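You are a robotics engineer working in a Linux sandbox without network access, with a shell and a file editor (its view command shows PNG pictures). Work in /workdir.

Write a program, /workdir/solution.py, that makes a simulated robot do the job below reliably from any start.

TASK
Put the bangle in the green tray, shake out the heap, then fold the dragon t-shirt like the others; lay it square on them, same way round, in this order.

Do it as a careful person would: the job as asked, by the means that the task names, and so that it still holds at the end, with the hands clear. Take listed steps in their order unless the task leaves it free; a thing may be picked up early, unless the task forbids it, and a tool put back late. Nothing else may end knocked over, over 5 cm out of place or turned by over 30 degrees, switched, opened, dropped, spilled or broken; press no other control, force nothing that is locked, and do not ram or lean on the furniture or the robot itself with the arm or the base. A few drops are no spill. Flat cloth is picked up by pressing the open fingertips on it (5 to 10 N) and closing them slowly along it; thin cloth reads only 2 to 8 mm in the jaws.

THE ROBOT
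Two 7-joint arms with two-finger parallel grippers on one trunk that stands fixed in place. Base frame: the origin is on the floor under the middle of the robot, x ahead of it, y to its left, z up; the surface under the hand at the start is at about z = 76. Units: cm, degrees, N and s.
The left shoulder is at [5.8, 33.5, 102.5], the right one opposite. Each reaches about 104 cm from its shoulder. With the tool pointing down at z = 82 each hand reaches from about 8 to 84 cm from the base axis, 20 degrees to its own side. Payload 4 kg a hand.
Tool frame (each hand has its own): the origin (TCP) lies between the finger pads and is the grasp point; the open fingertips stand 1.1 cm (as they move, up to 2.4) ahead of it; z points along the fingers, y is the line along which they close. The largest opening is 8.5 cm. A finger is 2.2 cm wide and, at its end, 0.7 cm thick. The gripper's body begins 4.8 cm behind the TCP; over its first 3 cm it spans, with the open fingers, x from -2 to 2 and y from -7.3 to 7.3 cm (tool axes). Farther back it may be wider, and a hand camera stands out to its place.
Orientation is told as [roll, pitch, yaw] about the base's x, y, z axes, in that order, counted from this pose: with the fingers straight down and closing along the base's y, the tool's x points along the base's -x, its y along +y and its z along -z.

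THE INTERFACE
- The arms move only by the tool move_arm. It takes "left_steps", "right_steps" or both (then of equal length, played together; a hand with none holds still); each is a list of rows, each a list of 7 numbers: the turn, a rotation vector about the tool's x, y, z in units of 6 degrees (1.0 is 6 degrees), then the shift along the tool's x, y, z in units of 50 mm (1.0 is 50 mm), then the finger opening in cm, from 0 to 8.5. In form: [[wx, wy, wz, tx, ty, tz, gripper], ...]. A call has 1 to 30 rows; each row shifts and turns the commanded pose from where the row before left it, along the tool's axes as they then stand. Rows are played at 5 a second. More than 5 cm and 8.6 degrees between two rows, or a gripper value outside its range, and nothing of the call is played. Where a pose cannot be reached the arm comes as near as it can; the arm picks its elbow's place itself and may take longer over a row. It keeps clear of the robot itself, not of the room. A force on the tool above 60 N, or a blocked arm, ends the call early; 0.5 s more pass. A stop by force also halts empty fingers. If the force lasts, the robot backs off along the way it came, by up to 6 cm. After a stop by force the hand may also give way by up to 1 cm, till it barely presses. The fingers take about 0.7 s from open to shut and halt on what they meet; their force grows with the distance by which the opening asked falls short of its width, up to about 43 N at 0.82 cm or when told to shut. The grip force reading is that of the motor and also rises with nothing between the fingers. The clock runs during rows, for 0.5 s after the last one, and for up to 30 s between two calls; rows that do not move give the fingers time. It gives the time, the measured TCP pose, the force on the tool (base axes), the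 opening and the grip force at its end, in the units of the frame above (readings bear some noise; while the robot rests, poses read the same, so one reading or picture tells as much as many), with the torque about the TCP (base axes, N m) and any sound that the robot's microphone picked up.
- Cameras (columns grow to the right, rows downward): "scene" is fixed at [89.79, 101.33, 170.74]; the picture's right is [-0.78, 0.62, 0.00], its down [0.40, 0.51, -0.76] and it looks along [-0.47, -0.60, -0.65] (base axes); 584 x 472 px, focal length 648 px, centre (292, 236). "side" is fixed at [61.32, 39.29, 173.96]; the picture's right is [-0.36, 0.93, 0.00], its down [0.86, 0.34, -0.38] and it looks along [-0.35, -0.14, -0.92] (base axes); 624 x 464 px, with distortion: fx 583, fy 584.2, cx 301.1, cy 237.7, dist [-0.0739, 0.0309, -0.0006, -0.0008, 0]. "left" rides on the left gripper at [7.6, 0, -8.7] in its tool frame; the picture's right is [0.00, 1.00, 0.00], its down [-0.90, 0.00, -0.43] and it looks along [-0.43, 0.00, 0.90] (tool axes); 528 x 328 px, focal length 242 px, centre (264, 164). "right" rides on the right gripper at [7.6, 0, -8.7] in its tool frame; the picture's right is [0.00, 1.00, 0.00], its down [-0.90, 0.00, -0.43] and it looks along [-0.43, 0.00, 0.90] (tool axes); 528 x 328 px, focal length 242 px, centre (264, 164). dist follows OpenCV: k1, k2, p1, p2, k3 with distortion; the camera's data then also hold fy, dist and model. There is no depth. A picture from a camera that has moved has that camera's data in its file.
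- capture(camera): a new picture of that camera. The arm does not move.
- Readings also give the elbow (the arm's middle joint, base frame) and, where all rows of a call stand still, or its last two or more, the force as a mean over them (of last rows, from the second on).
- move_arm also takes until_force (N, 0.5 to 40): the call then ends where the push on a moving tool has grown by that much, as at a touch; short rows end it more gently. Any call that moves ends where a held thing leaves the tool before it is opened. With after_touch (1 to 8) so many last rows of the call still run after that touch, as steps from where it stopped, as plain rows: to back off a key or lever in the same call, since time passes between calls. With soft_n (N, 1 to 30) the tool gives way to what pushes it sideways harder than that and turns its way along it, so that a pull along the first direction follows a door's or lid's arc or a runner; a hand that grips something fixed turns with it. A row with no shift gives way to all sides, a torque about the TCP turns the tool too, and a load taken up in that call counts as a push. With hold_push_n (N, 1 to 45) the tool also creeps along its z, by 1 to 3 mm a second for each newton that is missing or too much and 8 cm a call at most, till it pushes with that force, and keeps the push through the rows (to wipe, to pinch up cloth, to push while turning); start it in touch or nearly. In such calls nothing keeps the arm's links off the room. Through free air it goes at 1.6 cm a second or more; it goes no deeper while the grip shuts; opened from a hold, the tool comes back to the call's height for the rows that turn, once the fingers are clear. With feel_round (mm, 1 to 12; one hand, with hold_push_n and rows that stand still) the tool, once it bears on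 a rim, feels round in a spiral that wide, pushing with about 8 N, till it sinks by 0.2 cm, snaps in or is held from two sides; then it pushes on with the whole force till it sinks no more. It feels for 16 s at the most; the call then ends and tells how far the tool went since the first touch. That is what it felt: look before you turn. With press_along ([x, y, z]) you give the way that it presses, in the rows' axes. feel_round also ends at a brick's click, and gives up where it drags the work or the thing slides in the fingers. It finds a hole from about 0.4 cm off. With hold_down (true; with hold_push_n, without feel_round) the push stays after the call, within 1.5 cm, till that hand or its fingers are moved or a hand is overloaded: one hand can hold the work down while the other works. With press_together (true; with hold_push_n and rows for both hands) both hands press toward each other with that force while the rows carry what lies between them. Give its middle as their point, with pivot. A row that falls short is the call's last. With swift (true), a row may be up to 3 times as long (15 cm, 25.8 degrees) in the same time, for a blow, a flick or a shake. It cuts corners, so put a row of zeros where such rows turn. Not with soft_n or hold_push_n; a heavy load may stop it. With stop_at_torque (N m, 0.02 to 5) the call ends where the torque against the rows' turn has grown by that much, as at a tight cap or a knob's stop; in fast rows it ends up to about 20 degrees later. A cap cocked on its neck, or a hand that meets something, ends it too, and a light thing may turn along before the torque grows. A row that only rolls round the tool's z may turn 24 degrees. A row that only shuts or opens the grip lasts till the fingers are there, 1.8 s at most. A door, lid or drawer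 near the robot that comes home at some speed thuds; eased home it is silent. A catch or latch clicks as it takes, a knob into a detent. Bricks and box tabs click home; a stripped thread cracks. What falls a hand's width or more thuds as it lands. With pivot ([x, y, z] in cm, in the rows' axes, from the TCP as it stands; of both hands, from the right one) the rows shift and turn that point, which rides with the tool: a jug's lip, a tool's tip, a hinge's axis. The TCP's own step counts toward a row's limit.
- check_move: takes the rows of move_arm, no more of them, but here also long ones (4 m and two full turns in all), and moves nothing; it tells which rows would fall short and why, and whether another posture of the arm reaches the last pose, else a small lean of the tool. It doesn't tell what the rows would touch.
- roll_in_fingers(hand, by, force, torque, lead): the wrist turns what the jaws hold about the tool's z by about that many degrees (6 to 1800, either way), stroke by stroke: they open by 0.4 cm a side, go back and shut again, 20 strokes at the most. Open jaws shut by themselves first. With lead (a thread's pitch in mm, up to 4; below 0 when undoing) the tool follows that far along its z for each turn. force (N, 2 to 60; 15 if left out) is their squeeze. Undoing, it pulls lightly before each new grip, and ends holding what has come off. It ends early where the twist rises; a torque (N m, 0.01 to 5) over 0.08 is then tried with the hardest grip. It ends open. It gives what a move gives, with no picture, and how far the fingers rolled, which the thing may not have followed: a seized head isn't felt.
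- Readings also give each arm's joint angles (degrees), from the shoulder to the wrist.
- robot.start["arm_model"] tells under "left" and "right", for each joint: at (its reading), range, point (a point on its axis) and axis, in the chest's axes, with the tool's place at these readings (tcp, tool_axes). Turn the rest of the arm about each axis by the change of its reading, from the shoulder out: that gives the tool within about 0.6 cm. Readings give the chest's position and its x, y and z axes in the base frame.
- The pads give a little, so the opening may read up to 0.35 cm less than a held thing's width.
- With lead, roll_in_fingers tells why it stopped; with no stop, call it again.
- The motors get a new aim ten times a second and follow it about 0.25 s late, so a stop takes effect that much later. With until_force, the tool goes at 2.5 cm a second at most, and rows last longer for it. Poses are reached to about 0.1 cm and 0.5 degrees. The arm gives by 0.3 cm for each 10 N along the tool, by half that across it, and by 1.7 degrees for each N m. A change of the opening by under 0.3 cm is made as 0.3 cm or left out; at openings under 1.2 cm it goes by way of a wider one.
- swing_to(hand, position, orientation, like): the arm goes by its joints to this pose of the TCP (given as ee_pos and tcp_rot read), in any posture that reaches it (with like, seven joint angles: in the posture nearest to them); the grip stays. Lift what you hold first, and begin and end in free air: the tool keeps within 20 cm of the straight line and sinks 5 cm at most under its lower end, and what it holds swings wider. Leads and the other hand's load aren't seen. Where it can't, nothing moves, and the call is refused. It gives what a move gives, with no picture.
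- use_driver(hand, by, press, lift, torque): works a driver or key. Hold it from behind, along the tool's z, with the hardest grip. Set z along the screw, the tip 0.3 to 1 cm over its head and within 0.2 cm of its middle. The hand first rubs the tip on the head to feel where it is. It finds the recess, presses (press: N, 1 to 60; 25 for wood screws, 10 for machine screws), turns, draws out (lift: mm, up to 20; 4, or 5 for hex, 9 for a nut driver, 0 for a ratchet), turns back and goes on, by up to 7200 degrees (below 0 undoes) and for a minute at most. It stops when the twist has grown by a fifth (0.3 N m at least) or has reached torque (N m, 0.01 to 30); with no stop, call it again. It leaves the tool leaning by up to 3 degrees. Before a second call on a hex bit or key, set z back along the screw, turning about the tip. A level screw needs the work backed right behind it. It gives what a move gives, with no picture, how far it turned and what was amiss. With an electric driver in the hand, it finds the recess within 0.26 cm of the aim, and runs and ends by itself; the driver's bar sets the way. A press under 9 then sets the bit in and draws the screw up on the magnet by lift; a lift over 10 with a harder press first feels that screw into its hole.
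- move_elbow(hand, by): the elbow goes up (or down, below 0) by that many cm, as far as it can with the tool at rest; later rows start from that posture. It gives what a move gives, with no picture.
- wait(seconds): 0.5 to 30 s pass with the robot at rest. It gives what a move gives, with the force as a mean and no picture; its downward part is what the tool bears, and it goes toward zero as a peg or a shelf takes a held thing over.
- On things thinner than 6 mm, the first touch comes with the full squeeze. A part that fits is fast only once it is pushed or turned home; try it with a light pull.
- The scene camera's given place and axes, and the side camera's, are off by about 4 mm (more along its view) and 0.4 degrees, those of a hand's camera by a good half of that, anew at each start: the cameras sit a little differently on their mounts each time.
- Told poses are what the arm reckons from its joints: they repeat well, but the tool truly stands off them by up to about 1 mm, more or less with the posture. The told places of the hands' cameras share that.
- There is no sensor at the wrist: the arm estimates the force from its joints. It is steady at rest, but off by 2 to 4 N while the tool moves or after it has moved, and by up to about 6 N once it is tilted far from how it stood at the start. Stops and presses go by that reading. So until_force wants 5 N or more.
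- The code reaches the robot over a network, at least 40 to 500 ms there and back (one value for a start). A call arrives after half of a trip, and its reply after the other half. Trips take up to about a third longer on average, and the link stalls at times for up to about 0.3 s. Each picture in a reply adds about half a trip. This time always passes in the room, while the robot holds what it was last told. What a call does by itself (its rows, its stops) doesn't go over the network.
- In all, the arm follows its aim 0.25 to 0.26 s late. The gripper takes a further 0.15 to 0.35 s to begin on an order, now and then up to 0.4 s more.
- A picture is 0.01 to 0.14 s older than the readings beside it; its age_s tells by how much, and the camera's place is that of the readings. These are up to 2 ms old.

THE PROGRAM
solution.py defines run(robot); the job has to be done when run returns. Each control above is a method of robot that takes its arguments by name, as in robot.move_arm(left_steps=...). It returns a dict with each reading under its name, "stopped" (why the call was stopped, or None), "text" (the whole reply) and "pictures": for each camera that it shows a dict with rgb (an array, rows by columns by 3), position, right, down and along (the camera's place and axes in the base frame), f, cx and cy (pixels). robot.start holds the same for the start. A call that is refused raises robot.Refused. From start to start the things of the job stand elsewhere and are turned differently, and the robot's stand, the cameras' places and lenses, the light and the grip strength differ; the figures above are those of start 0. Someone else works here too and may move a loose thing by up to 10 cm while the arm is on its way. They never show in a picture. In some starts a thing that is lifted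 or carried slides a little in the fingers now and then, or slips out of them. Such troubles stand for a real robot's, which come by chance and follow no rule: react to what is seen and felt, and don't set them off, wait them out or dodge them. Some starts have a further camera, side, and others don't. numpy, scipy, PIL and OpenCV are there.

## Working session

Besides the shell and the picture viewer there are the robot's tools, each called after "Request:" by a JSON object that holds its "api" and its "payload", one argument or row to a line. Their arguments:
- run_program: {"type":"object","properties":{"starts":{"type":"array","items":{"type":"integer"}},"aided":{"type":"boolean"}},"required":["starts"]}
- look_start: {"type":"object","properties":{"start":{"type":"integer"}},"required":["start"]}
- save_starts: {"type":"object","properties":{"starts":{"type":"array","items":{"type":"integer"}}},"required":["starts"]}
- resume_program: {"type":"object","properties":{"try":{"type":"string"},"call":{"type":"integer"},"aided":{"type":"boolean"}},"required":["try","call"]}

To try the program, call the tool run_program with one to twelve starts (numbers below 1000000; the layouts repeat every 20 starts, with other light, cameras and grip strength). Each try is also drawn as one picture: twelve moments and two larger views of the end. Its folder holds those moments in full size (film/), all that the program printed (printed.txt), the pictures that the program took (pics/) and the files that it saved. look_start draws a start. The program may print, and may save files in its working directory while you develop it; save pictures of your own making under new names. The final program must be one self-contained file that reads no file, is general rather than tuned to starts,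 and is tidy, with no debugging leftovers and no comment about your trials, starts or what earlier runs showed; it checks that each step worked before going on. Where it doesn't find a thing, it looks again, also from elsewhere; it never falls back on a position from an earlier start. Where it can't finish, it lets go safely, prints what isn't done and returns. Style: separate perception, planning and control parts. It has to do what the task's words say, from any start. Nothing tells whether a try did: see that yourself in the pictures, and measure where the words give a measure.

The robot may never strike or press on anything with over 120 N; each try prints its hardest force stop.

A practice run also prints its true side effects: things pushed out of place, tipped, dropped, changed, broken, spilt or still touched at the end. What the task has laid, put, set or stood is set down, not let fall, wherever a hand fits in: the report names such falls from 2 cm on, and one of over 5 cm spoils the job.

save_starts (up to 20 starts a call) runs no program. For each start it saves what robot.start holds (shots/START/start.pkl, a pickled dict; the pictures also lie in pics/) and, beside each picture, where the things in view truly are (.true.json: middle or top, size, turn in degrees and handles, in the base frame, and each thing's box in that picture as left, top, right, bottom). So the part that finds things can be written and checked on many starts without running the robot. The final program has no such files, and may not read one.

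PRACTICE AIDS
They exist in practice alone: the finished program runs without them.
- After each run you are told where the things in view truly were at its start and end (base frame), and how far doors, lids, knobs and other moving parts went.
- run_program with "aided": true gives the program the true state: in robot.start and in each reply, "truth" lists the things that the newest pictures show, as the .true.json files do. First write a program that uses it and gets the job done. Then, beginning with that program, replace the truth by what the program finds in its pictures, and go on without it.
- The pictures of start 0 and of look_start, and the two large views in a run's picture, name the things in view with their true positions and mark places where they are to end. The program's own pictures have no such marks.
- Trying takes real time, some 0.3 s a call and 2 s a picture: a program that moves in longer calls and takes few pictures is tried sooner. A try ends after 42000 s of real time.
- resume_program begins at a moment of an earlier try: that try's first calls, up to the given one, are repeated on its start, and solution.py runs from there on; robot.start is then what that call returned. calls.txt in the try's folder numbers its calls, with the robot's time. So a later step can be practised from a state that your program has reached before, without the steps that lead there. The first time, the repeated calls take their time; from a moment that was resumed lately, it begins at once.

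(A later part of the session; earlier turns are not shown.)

View /workdir/tmp/m.png

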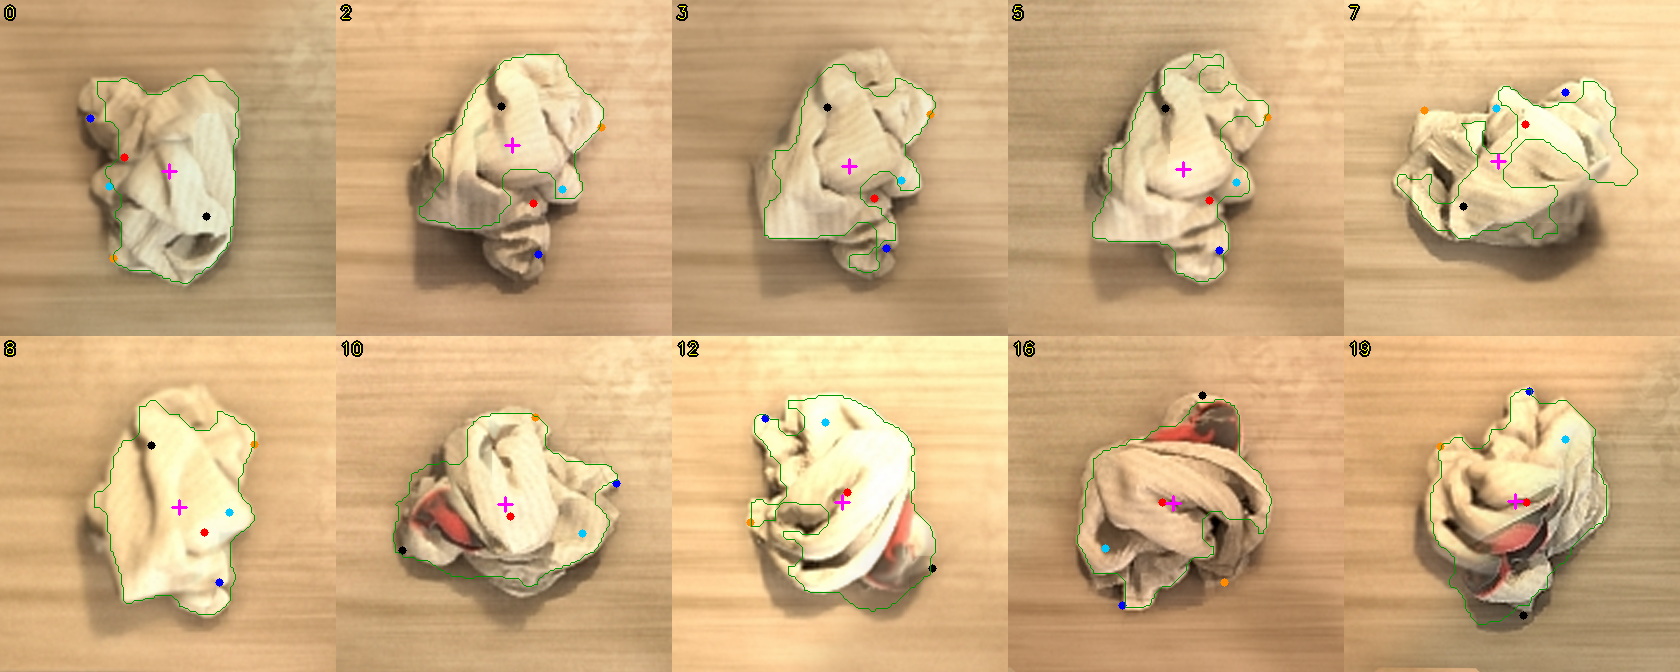

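```bash
cd /workdir; ls; wc -l src/*.py dev/*.py; cat src/p0_head.py; cat src/p1_perception.py
```

```text
dev
pics
runs
shots
solution.py
src
start0
tmp
    38 src/p0_head.py
   364 src/p1_perception.py
   249 src/p2_planning.py
   158 src/p3_control.py
   293 src/p4_job.py
    98 dev/base0.py
    16 dev/brief.py
    11 dev/chroma.py
    10 dev/cost.py
    20 dev/e1.py
    26 dev/e2.py
   127 dev/e3.py
    76 dev/e4.py
    22 dev/gridv.py
    55 dev/hooks.py
    36 dev/ik.py
    17 dev/kin.py
    25 dev/looks.py
    60 dev/mock.py
    18 dev/mock_steps.py
    16 dev/mont.py
    26 dev/ortho.py
    18 dev/t_dec.py
    16 dev/t_fit4.py
    13 dev/t_hang.py
     5 dev/t_pile.py
    14 dev/t_plan.py
    13 dev/t_survey.py
    14 dev/view.py
  1854 total
"""Bangle into the tray; shake out the heap; fold the t-shirt and lay it on the pile.

Lengths are in cm and angles in degrees, in the base frame. A place on the shirt is
(u, v): u runs across it from its middle line, v from the hem toward the collar.
"""
from dataclasses import dataclass

import cv2
import numpy as np
from scipy import ndimage, optimize
from scipy.spatial.transform import Rotation, Slerp

HANDS = ("left", "right")
TABLE = 76.0

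HALF_SHIRT = np.array([(24, 0), (24, 41), (29.5, 40), (36, 52), (20, 62), (8.3, 66.7), (4, 65.2)])
OUTLINE = np.vstack([HALF_SHIRT, HALF_SHIRT[::-1] * [-1, 1]])
PRINT_PLACE, PRINT_RADIUS = np.array([0, 42.0]), 10.3


class GiveUp(Exception):
    """A step cannot be finished."""


def norm(vector):
    return np.linalg.norm(vector, axis=-1)


def unit(angle):
    return np.array([np.cos(np.radians(angle)), np.sin(np.radians(angle))])


def bearing(vector):
    return np.degrees(np.arctan2(vector[1], vector[0]))


def wrap(angle, period=360):
    return (angle + period / 2) % period - period / 2


# ---------------------------------------------------------------- perception

CELL = 1 / 3
ORIGIN = np.array([12.0, -78.0])
GRID = ORIGIN + CELL * np.moveaxis(np.indices((300, 504)), 0, -1)
OPEN_FINGER = np.array([(84, 190), (126, 190), (166, 243), (265, 272), (265, 330), (118, 330), (106, 294), (80, 232)])


def cells(points):
    """Map places as OpenCV points."""
    return np.round((np.asarray(points)[..., :2] - ORIGIN)[..., ::-1] / CELL).astype(np.int32)


def area(mask):
    return mask.sum() * CELL ** 2


def blur(image, sigma):
    return cv2.GaussianBlur(image.astype(np.float32), (0, 0), sigma / CELL)


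def depth(mask):
    """How far each cell lies inside the mask."""
    return CELL * cv2.distanceTransform(mask.astype(np.uint8), cv2.DIST_L2, 5)


def grown(mask, by):
    return depth(~mask) <= by if by > 0 else depth(mask) > -by


def opened(mask, radius):
    return grown(grown(mask, -radius), radius)


def closed(mask, radius):
    return ndimage.binary_fill_holes(grown(grown(mask, radius), -radius) | mask)


def patches(mask, least):
    """The connected parts of a mask from a given area on, largest first."""
    labels, _ = ndimage.label(mask)
    sizes = np.bincount(labels.ravel()) * CELL ** 2
    return [labels == k for k in np.argsort(-sizes) if k and sizes[k] >= least]


def filled(*polygons):
    mask = np.zeros(GRID.shape[:2], np.uint8)
    for polygon in polygons:
        cv2.fillPoly(mask, [cells(polygon)], 1)
    return mask > 0


def hull(mask):
    return cv2.convexHull(GRID[mask].astype(np.float32))[:, 0].astype(float)


def lookup(image, points):
    index = np.moveaxis((np.asarray(points)[..., :2] - ORIGIN) / CELL, -1, 0)
    values = ndimage.map_coordinates(image, index.reshape(2, -1), order=1, mode="nearest")
    return values.reshape(index.shape[1:])


class TopView:
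    """A picture of an open hand's camera, redrawn as a map of log colours at one height."""

    def __init__(self, picture, height=TABLE + 0.3):
        self.picture = picture
        self.camera = np.array(picture["position"])
        rays = np.dstack([GRID, np.full(GRID.shape[:2], height)]) - self.camera
        ahead = np.maximum(rays @ picture["along"], 1e-3)
        pixel = [(picture[centre] + picture["f"] * (rays @ picture[axis]) / ahead).astype(np.float32)
                 for centre, axis in (("cx", "right"), ("cy", "down"))]
        free = np.ones(picture["rgb"].shape[:2], np.uint8)
        for side in (1, -1):
            cv2.fillPoly(free, [(OPEN_FINGER * [side, 1] + [picture["cx"], 0]).astype(np.int32)], 0)
        self.seen = grown(cv2.remap(free, *pixel, cv2.INTER_NEAREST) > 0, -0.7)
        rgb = cv2.remap(np.ascontiguousarray(picture["rgb"]), *pixel, cv2.INTER_LINEAR, borderMode=cv2.BORDER_REPLICATE)
        self.colour = np.log(blur(rgb, 0.25) + 8)
        self.light = self.colour.mean(-1)
        redness = self.colour[..., 0] - self.colour[..., 1]
        wood = self.seen & (self.light > np.median(self.light[self.seen])) & (np.abs(redness - 0.2) < 0.2)
        self.redness = redness - np.median(redness[wood]) if wood.any() else redness - 0.2

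    def edges(self):
        slope = np.hypot(*np.gradient(blur(self.colour[..., 2], 0.5), CELL))
        return (slope > 0.13) & grown(self.seen, -0.7)


def find_bangle(picture):
    """The middle of the orange ring, or None."""
    view = TopView(picture, TABLE + 1.1)
    for patch in patches(opened(closed(view.seen & (view.redness > 0.18), 0.7), 1), 20):
        middle, radius = cv2.minEnclosingCircle(GRID[patch].astype(np.float32))
        round_ = 2.8 < radius < 5.5 and area(patch) > 0.7 * np.pi * radius ** 2
        if round_ and lookup(view.redness, middle) < 0.18:
            return GRID[patch].mean(0)
    return None


def find_tray(picture):
    """Corners of the green tray's rim, or None unless all of it shows."""
    view = TopView(picture, TABLE + 2)
    for patch in patches(closed(view.seen & (view.redness < -0.23), 2.5), 40):
        box = cv2.minAreaRect(GRID[patch].astype(np.float32))
        if 9 < min(box[1]) and max(box[1]) < 20 and view.redness[patch].min() < -0.33 and view.seen[grown(patch, 0.5)].all():
            return cv2.boxPoints(box).astype(float)
    return None


def follow_tray(picture, corners):
    """The tray's corners anew, from a near picture that may show only a part of it."""
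    view = TopView(picture, TABLE + 2)
    green = view.seen & (view.redness < -0.25)
    wood = view.seen & (np.abs(view.redness) < 0.1) & (view.light > np.median(view.light[view.seen]) - 0.3)
    middle = corners.mean(0)
    body = GRID[filled(corners)][::5] - middle
    places = GRID[norm(GRID - middle) < 12]
    match = lookup(1.0 * green - wood, places[:, None] + body).mean(1) - 0.01 * norm(places - middle)
    return corners - middle + places[match.argmax()]


@dataclass
class Stack:
    """A folded garment: its middle, the bearing of its collar end and its size."""
    middle: np.ndarray
    heading: float
    length: float
    width: float

    def place(self, along, across):
        """The point that far from the folded end, and to the left of the middle line."""
        return self.middle + (along - self.length / 2) * unit(self.heading) + across * unit(self.heading + 90)

    def corners(self):
        return np.array([self.place(a * self.length, b * self.width / 2) for a, b in ((0, 1), (0, -1), (1, -1), (1, 1))])


def box_round(mask, heading):
    """The rectangle round a mask, along its straight edges and nearest to a heading."""
    slope = np.gradient(blur(mask, 1))
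    normals = slope[0] + 1j * slope[1]
    heading += wrap(np.angle((normals ** 4).sum(), deg=True) / 4 - heading, 90)
    axes = np.array([unit(heading), unit(heading + 90)])
    low, high = np.percentile(GRID[mask] @ axes.T, (0.1, 99.9), axis=0)
    return Stack((low + high) / 2 @ axes, heading, *(high - low + CELL))


def find_pile(picture, height, near):
    """The pile of coloured garments that lies nearest to a place, or None; its collar is told by the seams."""
    view = TopView(picture, height)
    least = 0.2
    for _ in range(2):
        found = patches(opened(closed(view.seen & (view.redness > least), 0.4), 1.5), 400)
        if not found:
            return None
        mask = min(found, key=lambda patch: norm(GRID[patch].mean(0) - near))
        least = 0.6 * np.median(view.redness[mask])
    seams = (blur(view.light, 1) - view.light)[grown(mask, -2.5)]
    collar = np.median(GRID[grown(mask, -2.5)][seams > np.percentile(seams, 98)], 0)
    return box_round(mask, bearing(collar - GRID[mask].mean(0)))


def patched(colour, known):
    """A colour map in which the unknown cells are filled in from the known ones."""
    small = cv2.resize(np.dstack([colour, np.ones(known.shape)]) * known[..., None], None, fx=1 / 6, fy=1 / 6,
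                       interpolation=cv2.INTER_AREA)
    spread = sum(weight * cv2.GaussianBlur(small, (0, 0), sigma) for weight, sigma in ((1, 1.5), (0.02, 4), (1e-4, 16)))
    guess = cv2.resize(spread[..., :3] / (spread[..., 3:] + 1e-15), known.shape[::-1])
    return np.where(known[..., None], colour, guess)


@dataclass
class Sight:
    """Masks of the shirt, of its print and of all that a camera saw."""
    cloth: np.ndarray
    ink: np.ndarray
    seen: np.ndarray

    def inside(self, point, by=1.3):
        """The nearest point that lies well on the cloth."""
        points = GRID[grown(self.cloth, -by)]
        return points[norm(points - point).argmin()]

    def end(self, heading):
        """A point just inside the cloth's farthest end in a direction."""
        points = GRID[self.cloth]
        return self.inside(points[(points @ unit(heading)).argmax()])


class Table:
    """What is where on the table at the start, and how the table looks without the shirt."""

    def __init__(self, pictures):
        self.first = views = [TopView(picture) for picture in pictures]
        self.edge = self.near_edge(views)
        on_top = GRID[..., 0] > self.edge + 1.7
        things = [self.things(view) & on_top for view in views]
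        self.heap = self.find_heap(views, things)
        things = [closed(mask, 1) for mask in things]
        around_heap = grown(self.heap, 5)
        self.bare = [patched(view.colour, view.seen & on_top & ~grown(mask, 1) & ~around_heap)
                     for view, mask in zip(views, things)]
        self.taken = np.any(things, 0) & ~around_heap

    @staticmethod
    def near_edge(views):
        light = np.ma.concatenate([np.ma.array(np.diff(blur(view.light, 0.4), axis=0), mask=~view.seen[:-1])
                                   for view in views], 1)
        step = np.ma.median(light, 1).filled(0)[:int(40 / CELL)]
        return ORIGIN[0] + CELL * (np.flatnonzero(step > 0.6 * step.max())[-1] - 0.5)

    @staticmethod
    def things(view):
        dark = view.light < np.median(view.light[view.seen]) - 0.75
        return view.edges() | view.seen & (dark | (np.abs(view.redness) > 0.25))

    @staticmethod
    def find_heap(views, things):
        coloured = np.any([view.seen & (np.abs(view.redness) > 0.25) for view in views], 0)
        bright = np.any([view.seen & (view.light > np.median(view.light[view.seen])) for view in views], 0)
        rumpled = closed(np.any(things, 0) & ~grown(opened(closed(coloured, 0.5), 3), 3), 2)
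        found = [patch for patch in patches(opened(rumpled, 3), 200) if bright[patch].mean() > 0.35]
        if not found:
            raise GiveUp("no heap is to be seen")
        return filled(hull(min(found, key=lambda patch: norm(GRID[patch].mean(0)))))

    def shirt(self, pictures):
        """Masks of the shirt and of its print, from pictures taken where the first ones were."""
        votes, weights = 0, 1e-12
        for picture, first, bare in zip(pictures, self.first, self.bare):
            view = TopView(picture)
            both = view.seen & first.seen
            change = view.colour - first.colour
            wood = both & (np.abs(first.colour - bare).max(-1) < 1e-4)
            counts, bins = np.histogram(change[wood][:, 2], 100, (-1, 1))
            gain = np.median(change[wood & (np.abs(change[..., 2] - bins[counts.argmax()] - 0.01) < 0.04)], 0)
            fixed = grown(self.taken, 1) | (GRID[..., 0] < self.edge)
            same = fixed & (np.abs(change - gain).max(-1) < 0.25)
            red, green, blue = np.moveaxis(view.colour - gain - bare, -1, 0)
            score = np.clip(blue / 0.4, -0.2, 1.2) * 0.4 + np.clip((blue - red) / 0.2, -0.5, 1.2) * 0.3 \
                + np.clip((green - red) / 0.1, -0.5, 1.2) * 0.3
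            weight = both / (20 ** 2 + norm(GRID - view.camera[:2]) ** 2) ** 2
            dark = ~fixed & (green < -0.2)
            votes = votes + weight * np.array([score * (~same & (green > -0.5)), dark, dark & (red - green > 0.2)])
            weights = weights + weight
        pale, dark, red = votes / weights
        cloth = opened(pale > 0.36, 0.6)
        ink = (dark > 0.5) & grown(opened(red > 0.5, 0.3), 4) & grown(cloth, PRINT_RADIUS + 1)
        found = patches(closed(cloth | ink, 1.5), 100)
        if not found:
            raise GiveUp("the shirt is not to be seen")
        return Sight(found[0], ink & found[0], weights > 2e-12)


def cut(polygon, normal, offset):
    """The part of a polygon on the inner side of a line."""
    beyond = polygon @ normal - offset
    following = np.roll(polygon, -1, 0)
    crosses = beyond * np.roll(beyond, -1) < 0
    share = beyond / np.where(crosses, beyond - np.roll(beyond, -1), 1)
    points = np.stack([polygon, polygon + share[:, None] * (following - polygon)], 1)
    return points[np.stack([beyond <= 0, crosses], 1)]


def mirrored(points, normal, offset):
    return points - 2 * (points @ normal - offset)[..., None] * normal


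@dataclass
class Shirt:
    """A flat shirt with one straight fold: what lies beyond `crease` in the direction `flap` is turned over.

    `hem` is the middle of the hem, `heading` the bearing of the collar; u runs to the left of it."""
    hem: np.ndarray
    heading: float
    flap: float = 0.0
    crease: float = 99.0
    misfit: float = 0.0
    face_up: bool = False

    def place(self, points):
        return self.hem + np.asarray(points) @ np.array([unit(self.heading + 90), unit(self.heading)])

    def beyond(self, point):
        return np.asarray(point) @ unit(self.flap) - self.crease

    def parts(self, polygon=OUTLINE):
        """Where the main part of a shape on the shirt lies, and where its turned part."""
        normal = unit(self.flap)
        turned = mirrored(cut(polygon, -normal, -self.crease), normal, self.crease)
        return self.place(cut(polygon, normal, self.crease)), self.place(turned)

    def print_parts(self):
        return self.parts(PRINT_PLACE + PRINT_RADIUS * unit(np.arange(0, 360, 20)).T)


class ShirtFit:
    """Fits the outline of a once folded shirt to what is seen."""
    MIDDLE = np.array([0, 33.0])

    def __init__(self, sight):
        self.sight, self.places = sight, GRID[1::3, 1::3].copy()
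        self.cloth, self.ink, self.seen = (cv2.resize(mask.astype(np.float32), None, fx=CELL, fy=CELL, interpolation=cv2.INTER_AREA)
                                           for mask in (sight.cloth, sight.ink, sight.seen))

    def shirt(self, values):
        x, y, heading, flap, crease = values
        shirt = Shirt(np.zeros(2), heading, flap, crease + self.MIDDLE @ unit(flap))
        shirt.hem = np.array([x, y]) - shirt.place(self.MIDDLE)
        return shirt

    def drawn(self, polygons):
        image = np.zeros(self.sight.cloth.shape, np.uint8)
        for polygon in filter(len, polygons):
            cv2.fillPoly(image, [cells(polygon)], 255)
        return cv2.resize(image, self.cloth.shape[::-1], interpolation=cv2.INTER_AREA) * np.float32(1 / 255)

    def misfit(self, values):
        shirt = self.shirt(values)
        surplus = (self.drawn(shirt.parts()) - self.cloth) * self.seen
        inward = shirt.crease - (self.places - shirt.hem) @ unit(shirt.heading + 90 - shirt.flap)
        wrong = (np.abs(surplus) * np.where((surplus > 0) & (inward < 10), 0.4, 1)).sum()
        if self.ink.any():
            wrong += 2 * (self.ink * (1 - self.drawn(shirt.print_parts()))).sum()
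        return wrong / self.cloth.sum()

    def guesses(self):
        """Each way to fold the shirt, laid with its crease along each long side of the cloth."""
        corners = cv2.approxPolyDP(hull(self.sight.cloth).astype(np.float32), 2, True)[:, 0]
        sides = np.roll(corners, -1, 0) - corners
        outward = [bearing(side) - 90 for side in sides[np.argsort(-norm(sides))[:3]]]
        middle, stage = GRID[self.sight.cloth].mean(0), GRID.mean((0, 1))
        for flap in range(0, 360, 10):
            for crease in (0, 4, 8, 12, 16, 21, 26, 36):
                moments = cv2.moments(self.drawn(self.shirt([*stage, 0, flap, crease]).parts()))
                offset = ORIGIN + CELL + np.array([moments["m01"], moments["m10"]]) / moments["m00"] - stage
                for side in outward:
                    heading = side - 90 + flap
                    yield np.array([*(middle - norm(offset) * unit(bearing(offset) + heading)), heading, flap, crease])

    def refined(self, guess):
        simplex = guess + np.vstack([np.zeros(5), np.diag([2, 2, 5, 7, 2])])
        return optimize.minimize(self.misfit, guess, method="Nelder-Mead",
                                 options={"initial_simplex": simplex, "xatol": 0.2, "fatol": 1e-3, "maxfev": 250})

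    def shows_front(self, shirt):
        """Whether the main part lies face up, by where the print shows."""
        main, turned = (self.drawn([part]) for part in shirt.print_parts())
        covered = self.drawn(shirt.parts()[1:])
        expected = [(False, 0 * main), (False, turned), (True, main), (True, main * (1 - covered))]
        return min(expected, key=lambda case: np.abs(case[1] - self.ink).sum())[0]

    def best(self):
        unlike = []
        for guess in sorted(self.guesses(), key=self.misfit):
            if len(unlike) < 14 and all(np.abs(wrap(guess[2:4] - other[2:4])).max() > 15 for other in unlike):
                unlike.append(guess)
        fits = [self.refined(guess) for guess in unlike]
        fit = self.refined(min(fits, key=lambda fit: fit.fun).x)
        shirt = self.shirt(fit.x)
        shirt.misfit, shirt.face_up = fit.fun, self.shows_front(shirt)
        return shirt
```

```bash
cd /workdir; cat src/p2_planning.py
```

```text
# ------------------------------------------------------------------ planning

SHOULDER = {"left": np.array([5.8, 33.5, 102.5]), "right": np.array([5.8, -33.5, 102.5])}
UPPER_ARM, FOREARM, WRIST_TO_TIP, TCP_TO_TIP = 42.1, 31.4, 33.4, 2.4
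ARM_CLEARANCE = 17.0
FINGERS_DOWN = Rotation.from_matrix(np.diag([1.0, -1.0, -1.0]))
CAMERA_FROM_TIP, CAMERA_SLANT = np.array([7.6, 0, -11.1]), 25.5
PILE_TOP = TABLE + 4.0

HEM_HOLD, SHOULDER_HOLD, SLEEVE_HOLD = np.array([23, 2.0]), np.array([26, 56.5]), np.array([33.5, 51])
CORNER_INSET = 2.8


@dataclass
class Pose:
    """Where the shut fingertips are, the bearing of the camera's side and where the fingers lean to.

    With no yaw the hand keeps the one it has; with no lean it leans no more than its reach needs."""
    point: np.ndarray
    yaw: float = None
    lean: np.ndarray = None

    def moved(self, by=(0, 0), up=0.0):
        return Pose(self.point + [*by, up], self.yaw, self.lean)


def over(place, height, yaw=None):
    return Pose(np.array([*place, TABLE + height]), yaw)


def attitude(yaw, lean):
    lean = np.asarray(lean, float)
    tilt = Rotation.from_rotvec(np.stack([lean[..., 1], -lean[..., 0], 0 * lean[..., 0]], -1), degrees=True)
    return tilt * Rotation.from_rotvec(np.multiply.outer(yaw, [0, 0, 1]), degrees=True) * FINGERS_DOWN


def viewpoint(x, y, z):
    """The pose that has the hand's camera look straight down from a point."""
    lean = np.array([CAMERA_SLANT, 0])
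    return Pose(np.array([x, y, z]) - attitude(0, lean).apply(CAMERA_FROM_TIP), 0, lean)


def arm_joints(hand, points, leans):
    """Elbow and wrist, with the elbow up, and the way the fingers point."""
    tilt = np.radians(norm(leans))[..., None]
    fingers = np.concatenate([np.sinc(tilt / np.pi) * np.radians(leans), -np.cos(tilt)], -1)
    wrist = points - WRIST_TO_TIP * fingers
    line = wrist - SHOULDER[hand]
    length = norm(line)[..., None]
    line = line / length
    up = np.insert(-0.4 * outward(hand, points), 2, 1, axis=-1)
    up = up - line * (line * up).sum(-1, keepdims=True)
    along = np.minimum((length ** 2 + UPPER_ARM ** 2 - FOREARM ** 2) / (2 * length), UPPER_ARM)
    elbow = SHOULDER[hand] + along * line + np.sqrt(UPPER_ARM ** 2 - along ** 2) * up / (norm(up)[..., None] + 1e-9)
    return elbow, wrist, fingers


def least_tilt(hand, points, toward):
    """The least tilt in a direction with which each point is reached, and whether it is."""
    tilts = np.arange(121.0)
    elbow, wrist, fingers = arm_joints(hand, points[..., None, :], tilts[:, None] * toward[..., None, :])
    stretch = norm(wrist - SHOULDER[hand])
    fine = (stretch < 71.8) & (((wrist - elbow) * fingers).sum(-1) > FOREARM * np.cos(np.radians(105)))
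    return tilts[np.where(fine.any(-1), fine.argmax(-1), stretch.argmin(-1))], fine.any(-1)


def arm_points(hand, points, leans):
    elbow, wrist, fingers = arm_joints(hand, points, leans)
    shoulder = SHOULDER[hand] + 0 * wrist
    chain = [shoulder - [0, 0, 25], shoulder, elbow, wrist, wrist + (WRIST_TO_TIP - 9) * fingers]
    return np.concatenate([np.linspace(a, b, 7, axis=-2) for a, b in zip(chain, chain[1:])], -2)


def outward(hand, points):
    away = (points - SHOULDER[hand])[..., :2]
    return away / norm(away)[..., None]


def eased(values, reach):
    """A smooth curve that lies nowhere under the values."""
    return ndimage.uniform_filter1d(ndimage.maximum_filter1d(values, 2 * reach + 1), 2 * reach + 1, mode="nearest")


def trace(hand, poses):
    """Points, yaws and leans in small steps through some poses."""
    knots = np.arange(len(poses))
    steps = np.linspace(0, knots[-1], 16 * knots[-1] + 1)

    def between(values):
        return np.stack([np.interp(steps, knots, column) for column in np.transpose(values)], -1)

    points = between([pose.point for pose in poses])
    yaws = np.interp(steps, *zip(*[(k, pose.yaw) for k, pose in enumerate(poses) if pose.yaw is not None]))
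    away = outward(hand, points)
    leans = away * least_tilt(hand, points, away)[0][:, None]
    leans += between([(0, 0) if pose.lean is None else pose.lean - lean for pose, lean in zip(poses, leans[::16])])
    return points, yaws, leans


def keep_apart(traces):
    """Where the arms would meet, the hand nearer to the robot leans more, so that its arm passes below."""
    inner, outer = sorted(HANDS, key=lambda hand: traces[hand][0][:, 0].mean())
    points, _, leans = traces[inner]
    away, more = outward(inner, points), np.arange(0, 76, 3.0)
    ducked = arm_points(inner, points[:, None], leans[:, None] + more[:, None] * away[:, None])
    other = arm_points(outer, traces[outer][0], traces[outer][2])
    gaps = norm(ducked[:, :, :, None] - other[:, None, None]).min((2, 3))
    needed = more[np.minimum(gaps, ARM_CLEARANCE).argmax(1)]
    ramp = np.minimum(1, np.arange(len(points)) / 6)
    leans += away * (needed + (eased(needed, 3) - needed) * ramp[::-1])[:, None] * ramp[:, None]


def sag(rotations, opening):
    """Outer points of the gripper, from the place of the shut fingertips, in base axes."""
    short = 5.7 - np.sqrt(5.7 ** 2 - (opening / 2 - 0.63) ** 2)
    boxes = [(1.1, opening / 2 + 0.6, -short), (2, 6.4 + 0.1 * opening, -7.2), (4.6, 4.6, -14)]
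    points = [(a * x, b * y, z) for x, y, z in boxes for a in (1, -1) for b in (1, -1)] + [(10, 4, -10), (10, -4, -10)]
    return np.array(points) @ np.swapaxes(rotations.as_matrix(), -1, -2)


def grip_pose(hand, place, yaw, height=0.0, turn=0.0):
    """A pose with both fingertips on a place, as near to a yaw as the reach allows; None if it is too far.

    `turn` is how far the hand is to turn afterwards."""
    point = np.array([*place, TABLE + height])
    radial = bearing(outward(hand, point))
    yaws = radial + wrap(yaw - radial, 5) + np.arange(-110, 111, 5.0)
    tilts, fine = least_tilt(hand, point, unit(yaws).T)
    cost = tilts + 0.8 * np.abs(wrap(yaws - yaw, 180)) + 0.01 * np.abs(yaws + turn / 2 - radial) + 999 * ~fine
    best = cost.argmin()
    return Pose(point, yaws[best], tilts[best] * unit(yaws[best])) if fine[best] and tilts[best] < 66 else None


def hanging_room(frame, lefts, wanted):
    """How far back in a frame the hands can be held up without coming over their shoulders."""
    def cramped(ahead):
        return any(norm(frame.place((left, ahead)) - SHOULDER[hand][:2]) < 25 for hand, left in zip(HANDS, lefts))

    return next((ahead + 1 for ahead in range(0, wanted, -1) if cramped(ahead)), wanted)


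class Room:
    """Finds places on the table that are free and within reach."""

    def __init__(self, table):
        top = (GRID[..., 0] > table.edge) & closed(np.any([view.seen for view in table.first], 0), 3)
        self.clearance = depth(top & ~table.taken) - depth(~top | table.taken)
        self.hindrance = np.maximum(blur(grown(table.taken, 2), 2), 0.3 * ~top)[::3, ::3].astype(np.float32)
        self.floor = TABLE + (PILE_TOP - TABLE) * table.taken

    def is_clear(self, place, margin=1.5):
        return lookup(self.clearance, place) > margin

    def overlap(self, polygon):
        """For each origin, the area of a polygon round it that would lie on things or off the table."""
        kernel = cv2.fillPoly(np.zeros((181, 181), np.float32), [np.round(polygon[:, ::-1] + 90).astype(np.int32)], 1)
        return cv2.filter2D(self.hindrance, -1, kernel, borderType=cv2.BORDER_REPLICATE).ravel()

    def best_frame(self, headings, body, spots, pinched, reached, extra=lambda places, heading: 0):
        """The origin and heading that suit a polygon and some points best, all given as (left, ahead).

        `spots` have a margin to keep and a weight, `pinched` points a hand, `reached` ones a hand and a height."""
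        origins, best = GRID[::3, ::3].reshape(-1, 2), (np.inf,)
        for heading in headings:
            frame = Shirt(origins, heading)
            cost = extra(origins, heading) + 0.06 * self.overlap(Shirt(np.zeros(2), heading).place(body))
            for point, margin, weight in spots:
                room = lookup(self.clearance, frame.place(point))
                cost = cost + weight * (np.maximum(margin - room, 0) + 0.05 * np.maximum(margin + 3 - room, 0))
            for point, hand in pinched:
                far = norm(frame.place(point) - SHOULDER[hand][:2])
                cost = cost + 0.15 * np.maximum(far - 68, 0) + 3 * np.maximum(far - 92, 0)
            for point, hand, height in reached:
                places = frame.place(point)
                far = np.hypot(norm(places - SHOULDER[hand][:2]), TABLE + height - SHOULDER[hand][2])
                cost = cost + 0.05 * np.maximum(far - 85, 0) + 20 * np.maximum(far - 103, 0) + np.maximum(24 - places[:, 0], 0)
            best = min(best, (cost.min(), heading, tuple(origins[cost.argmin()])))
        return Shirt(np.array(best[2]), best[1])

    def for_line(self):
        """Where the left hand ends when it draws the shirt out into a line, and the way it goes."""
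        body = [(7, 4), (18, -30), (18, -66), (6, -82), (-6, -82), (-18, -66), (-18, -30), (-7, 4)]
        return self.best_frame(range(40, 111, 5), body, [((0, 0), 8, 3), ((0, -78), 6, 2)],
                               [((0, 0), "left"), ((0, -50), "left"), ((0, -70), "right")], [((0, -78), "left", 82)])

    def for_spread(self, span):
        """Where the middle of the held edge ends when the shirt is laid out by two far corners, and the way it goes."""
        body = [(span / 2, 2), (32, -20), (15, -46), (-15, -46), (-32, -20), (-span / 2, 2)]
        spots = [((side * left, ahead), margin, weight) for side in (1, -1)
                 for left, ahead, margin, weight in ((span / 2, 0, 8, 4), (12, -44, 3, 2))]
        return self.best_frame(range(-30, 31, 5), body, spots, [((span / 2, 0), "left"), ((-span / 2, 0), "right")],
                               [((span / 2, -52), "left", 52), ((-span / 2, -52), "right", 52)])

    def for_shirt(self, width):
        """Where the shirt is to lie for its folds."""
        near, collar = np.array([-1, 1]), np.array([width / 2 - CORNER_INSET, 61.5])
        holds = [(HEM_HOLD, "left"), (SHOULDER_HOLD, "right")]
        spots = [(HEM_HOLD * near, 4, 3), (SLEEVE_HOLD * near, 3, 0.6), (SHOULDER_HOLD * near, 3, 3),
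                 (collar, 4, 3), (collar * near, 4, 3), (SHOULDER_HOLD, 6, 4), (HEM_HOLD, 4, 1)]
        pinched = [(HEM_HOLD * near, "left"), (collar * near, "left"), (collar, "right")]
        reached = [(hold - [back, 0], hand, height) for hold, hand in holds for back, height in ((1, 5), (65, 64))]
        return self.best_frame(range(-125, -69, 2), OUTLINE, spots, pinched, reached)

    def for_packet(self, strip, pile):
        """Where the long strip is best folded across, on its way to the pile."""
        half = pile.width / 2 - CORNER_INSET
        corners = [((half, 2), "left"), ((half, pile.length), "left"), ((-half, pile.length), "right"), ((-half, 2), "right")]

        def detour(origins, heading):
            aside = [np.abs((origins + 14 * unit(heading) - stack.middle) @ unit(stack.heading + 90)) for stack in (strip, pile)]
            return 0.004 * aside[0] ** 2 + 0.002 * aside[1] ** 2 + 0.05 * norm(origins - pile.middle) \
                + 0.003 * (wrap(heading - strip.heading - 180) ** 2 + wrap(heading - pile.heading) ** 2)

        frame = self.best_frame(range(60, 111, 2), [point for point, _ in corners], [(point, 7, 2) for point, _ in corners],
                                corners, [], detour)
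        return Stack(frame.place((0, pile.length / 2)), frame.heading, pile.length, strip.width)


def free_hold(shirt, sight, point):
    """Where a point of the shirt can be pinched without another part of it, or None."""
    beyond = shirt.beyond(point)
    place = shirt.place(mirrored(point, unit(shirt.flap), shirt.crease) if beyond > 0 else point)
    other = shirt.parts()[0 if beyond > 0 else 1].astype(np.float32)
    overlaps = len(other) > 2 and cv2.pointPolygonTest(other, tuple(place), True) > -1.5
    hold = sight.inside(place)
    return None if overlaps and abs(beyond) > 5 or norm(hold - place) > 8 else hold


def side_holds(shirt, sight, room):
    """Grips on the hem corner and the shoulder of one side, and whether they lay the shirt face down; or None."""
    wearers_left = -1 if shirt.face_up else 1
    for side in (wearers_left, -wearers_left):
        places = [free_hold(shirt, sight, point * [side, 1]) for point in (HEM_HOLD, SHOULDER_HOLD)]
        if any(place is None or not room.is_clear(place) for place in places):
            continue
        heading = bearing(places[1] - places[0])
        turn = wrap(-100 - heading)
        grips = {hand: grip_pose(hand, place, heading, turn=turn) for hand, place in zip(HANDS, places)}
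        if all(grips.values()) and abs(wrap(heading + 90)) < 85 and norm(places[1] - places[0]) > 25:
            return grips, side == wearers_left
    return None


def first_flap_lies_well(shirt, width):
    """Whether the shirt lies smooth and face down, with its far side turned in where it should be."""
    return shirt.misfit < 0.075 and not shirt.face_up and abs(wrap(shirt.heading + 100)) < 40 \
        and abs(wrap(shirt.flap)) < 5 and abs(shirt.beyond((width / 2, 62))) < 2.5
```

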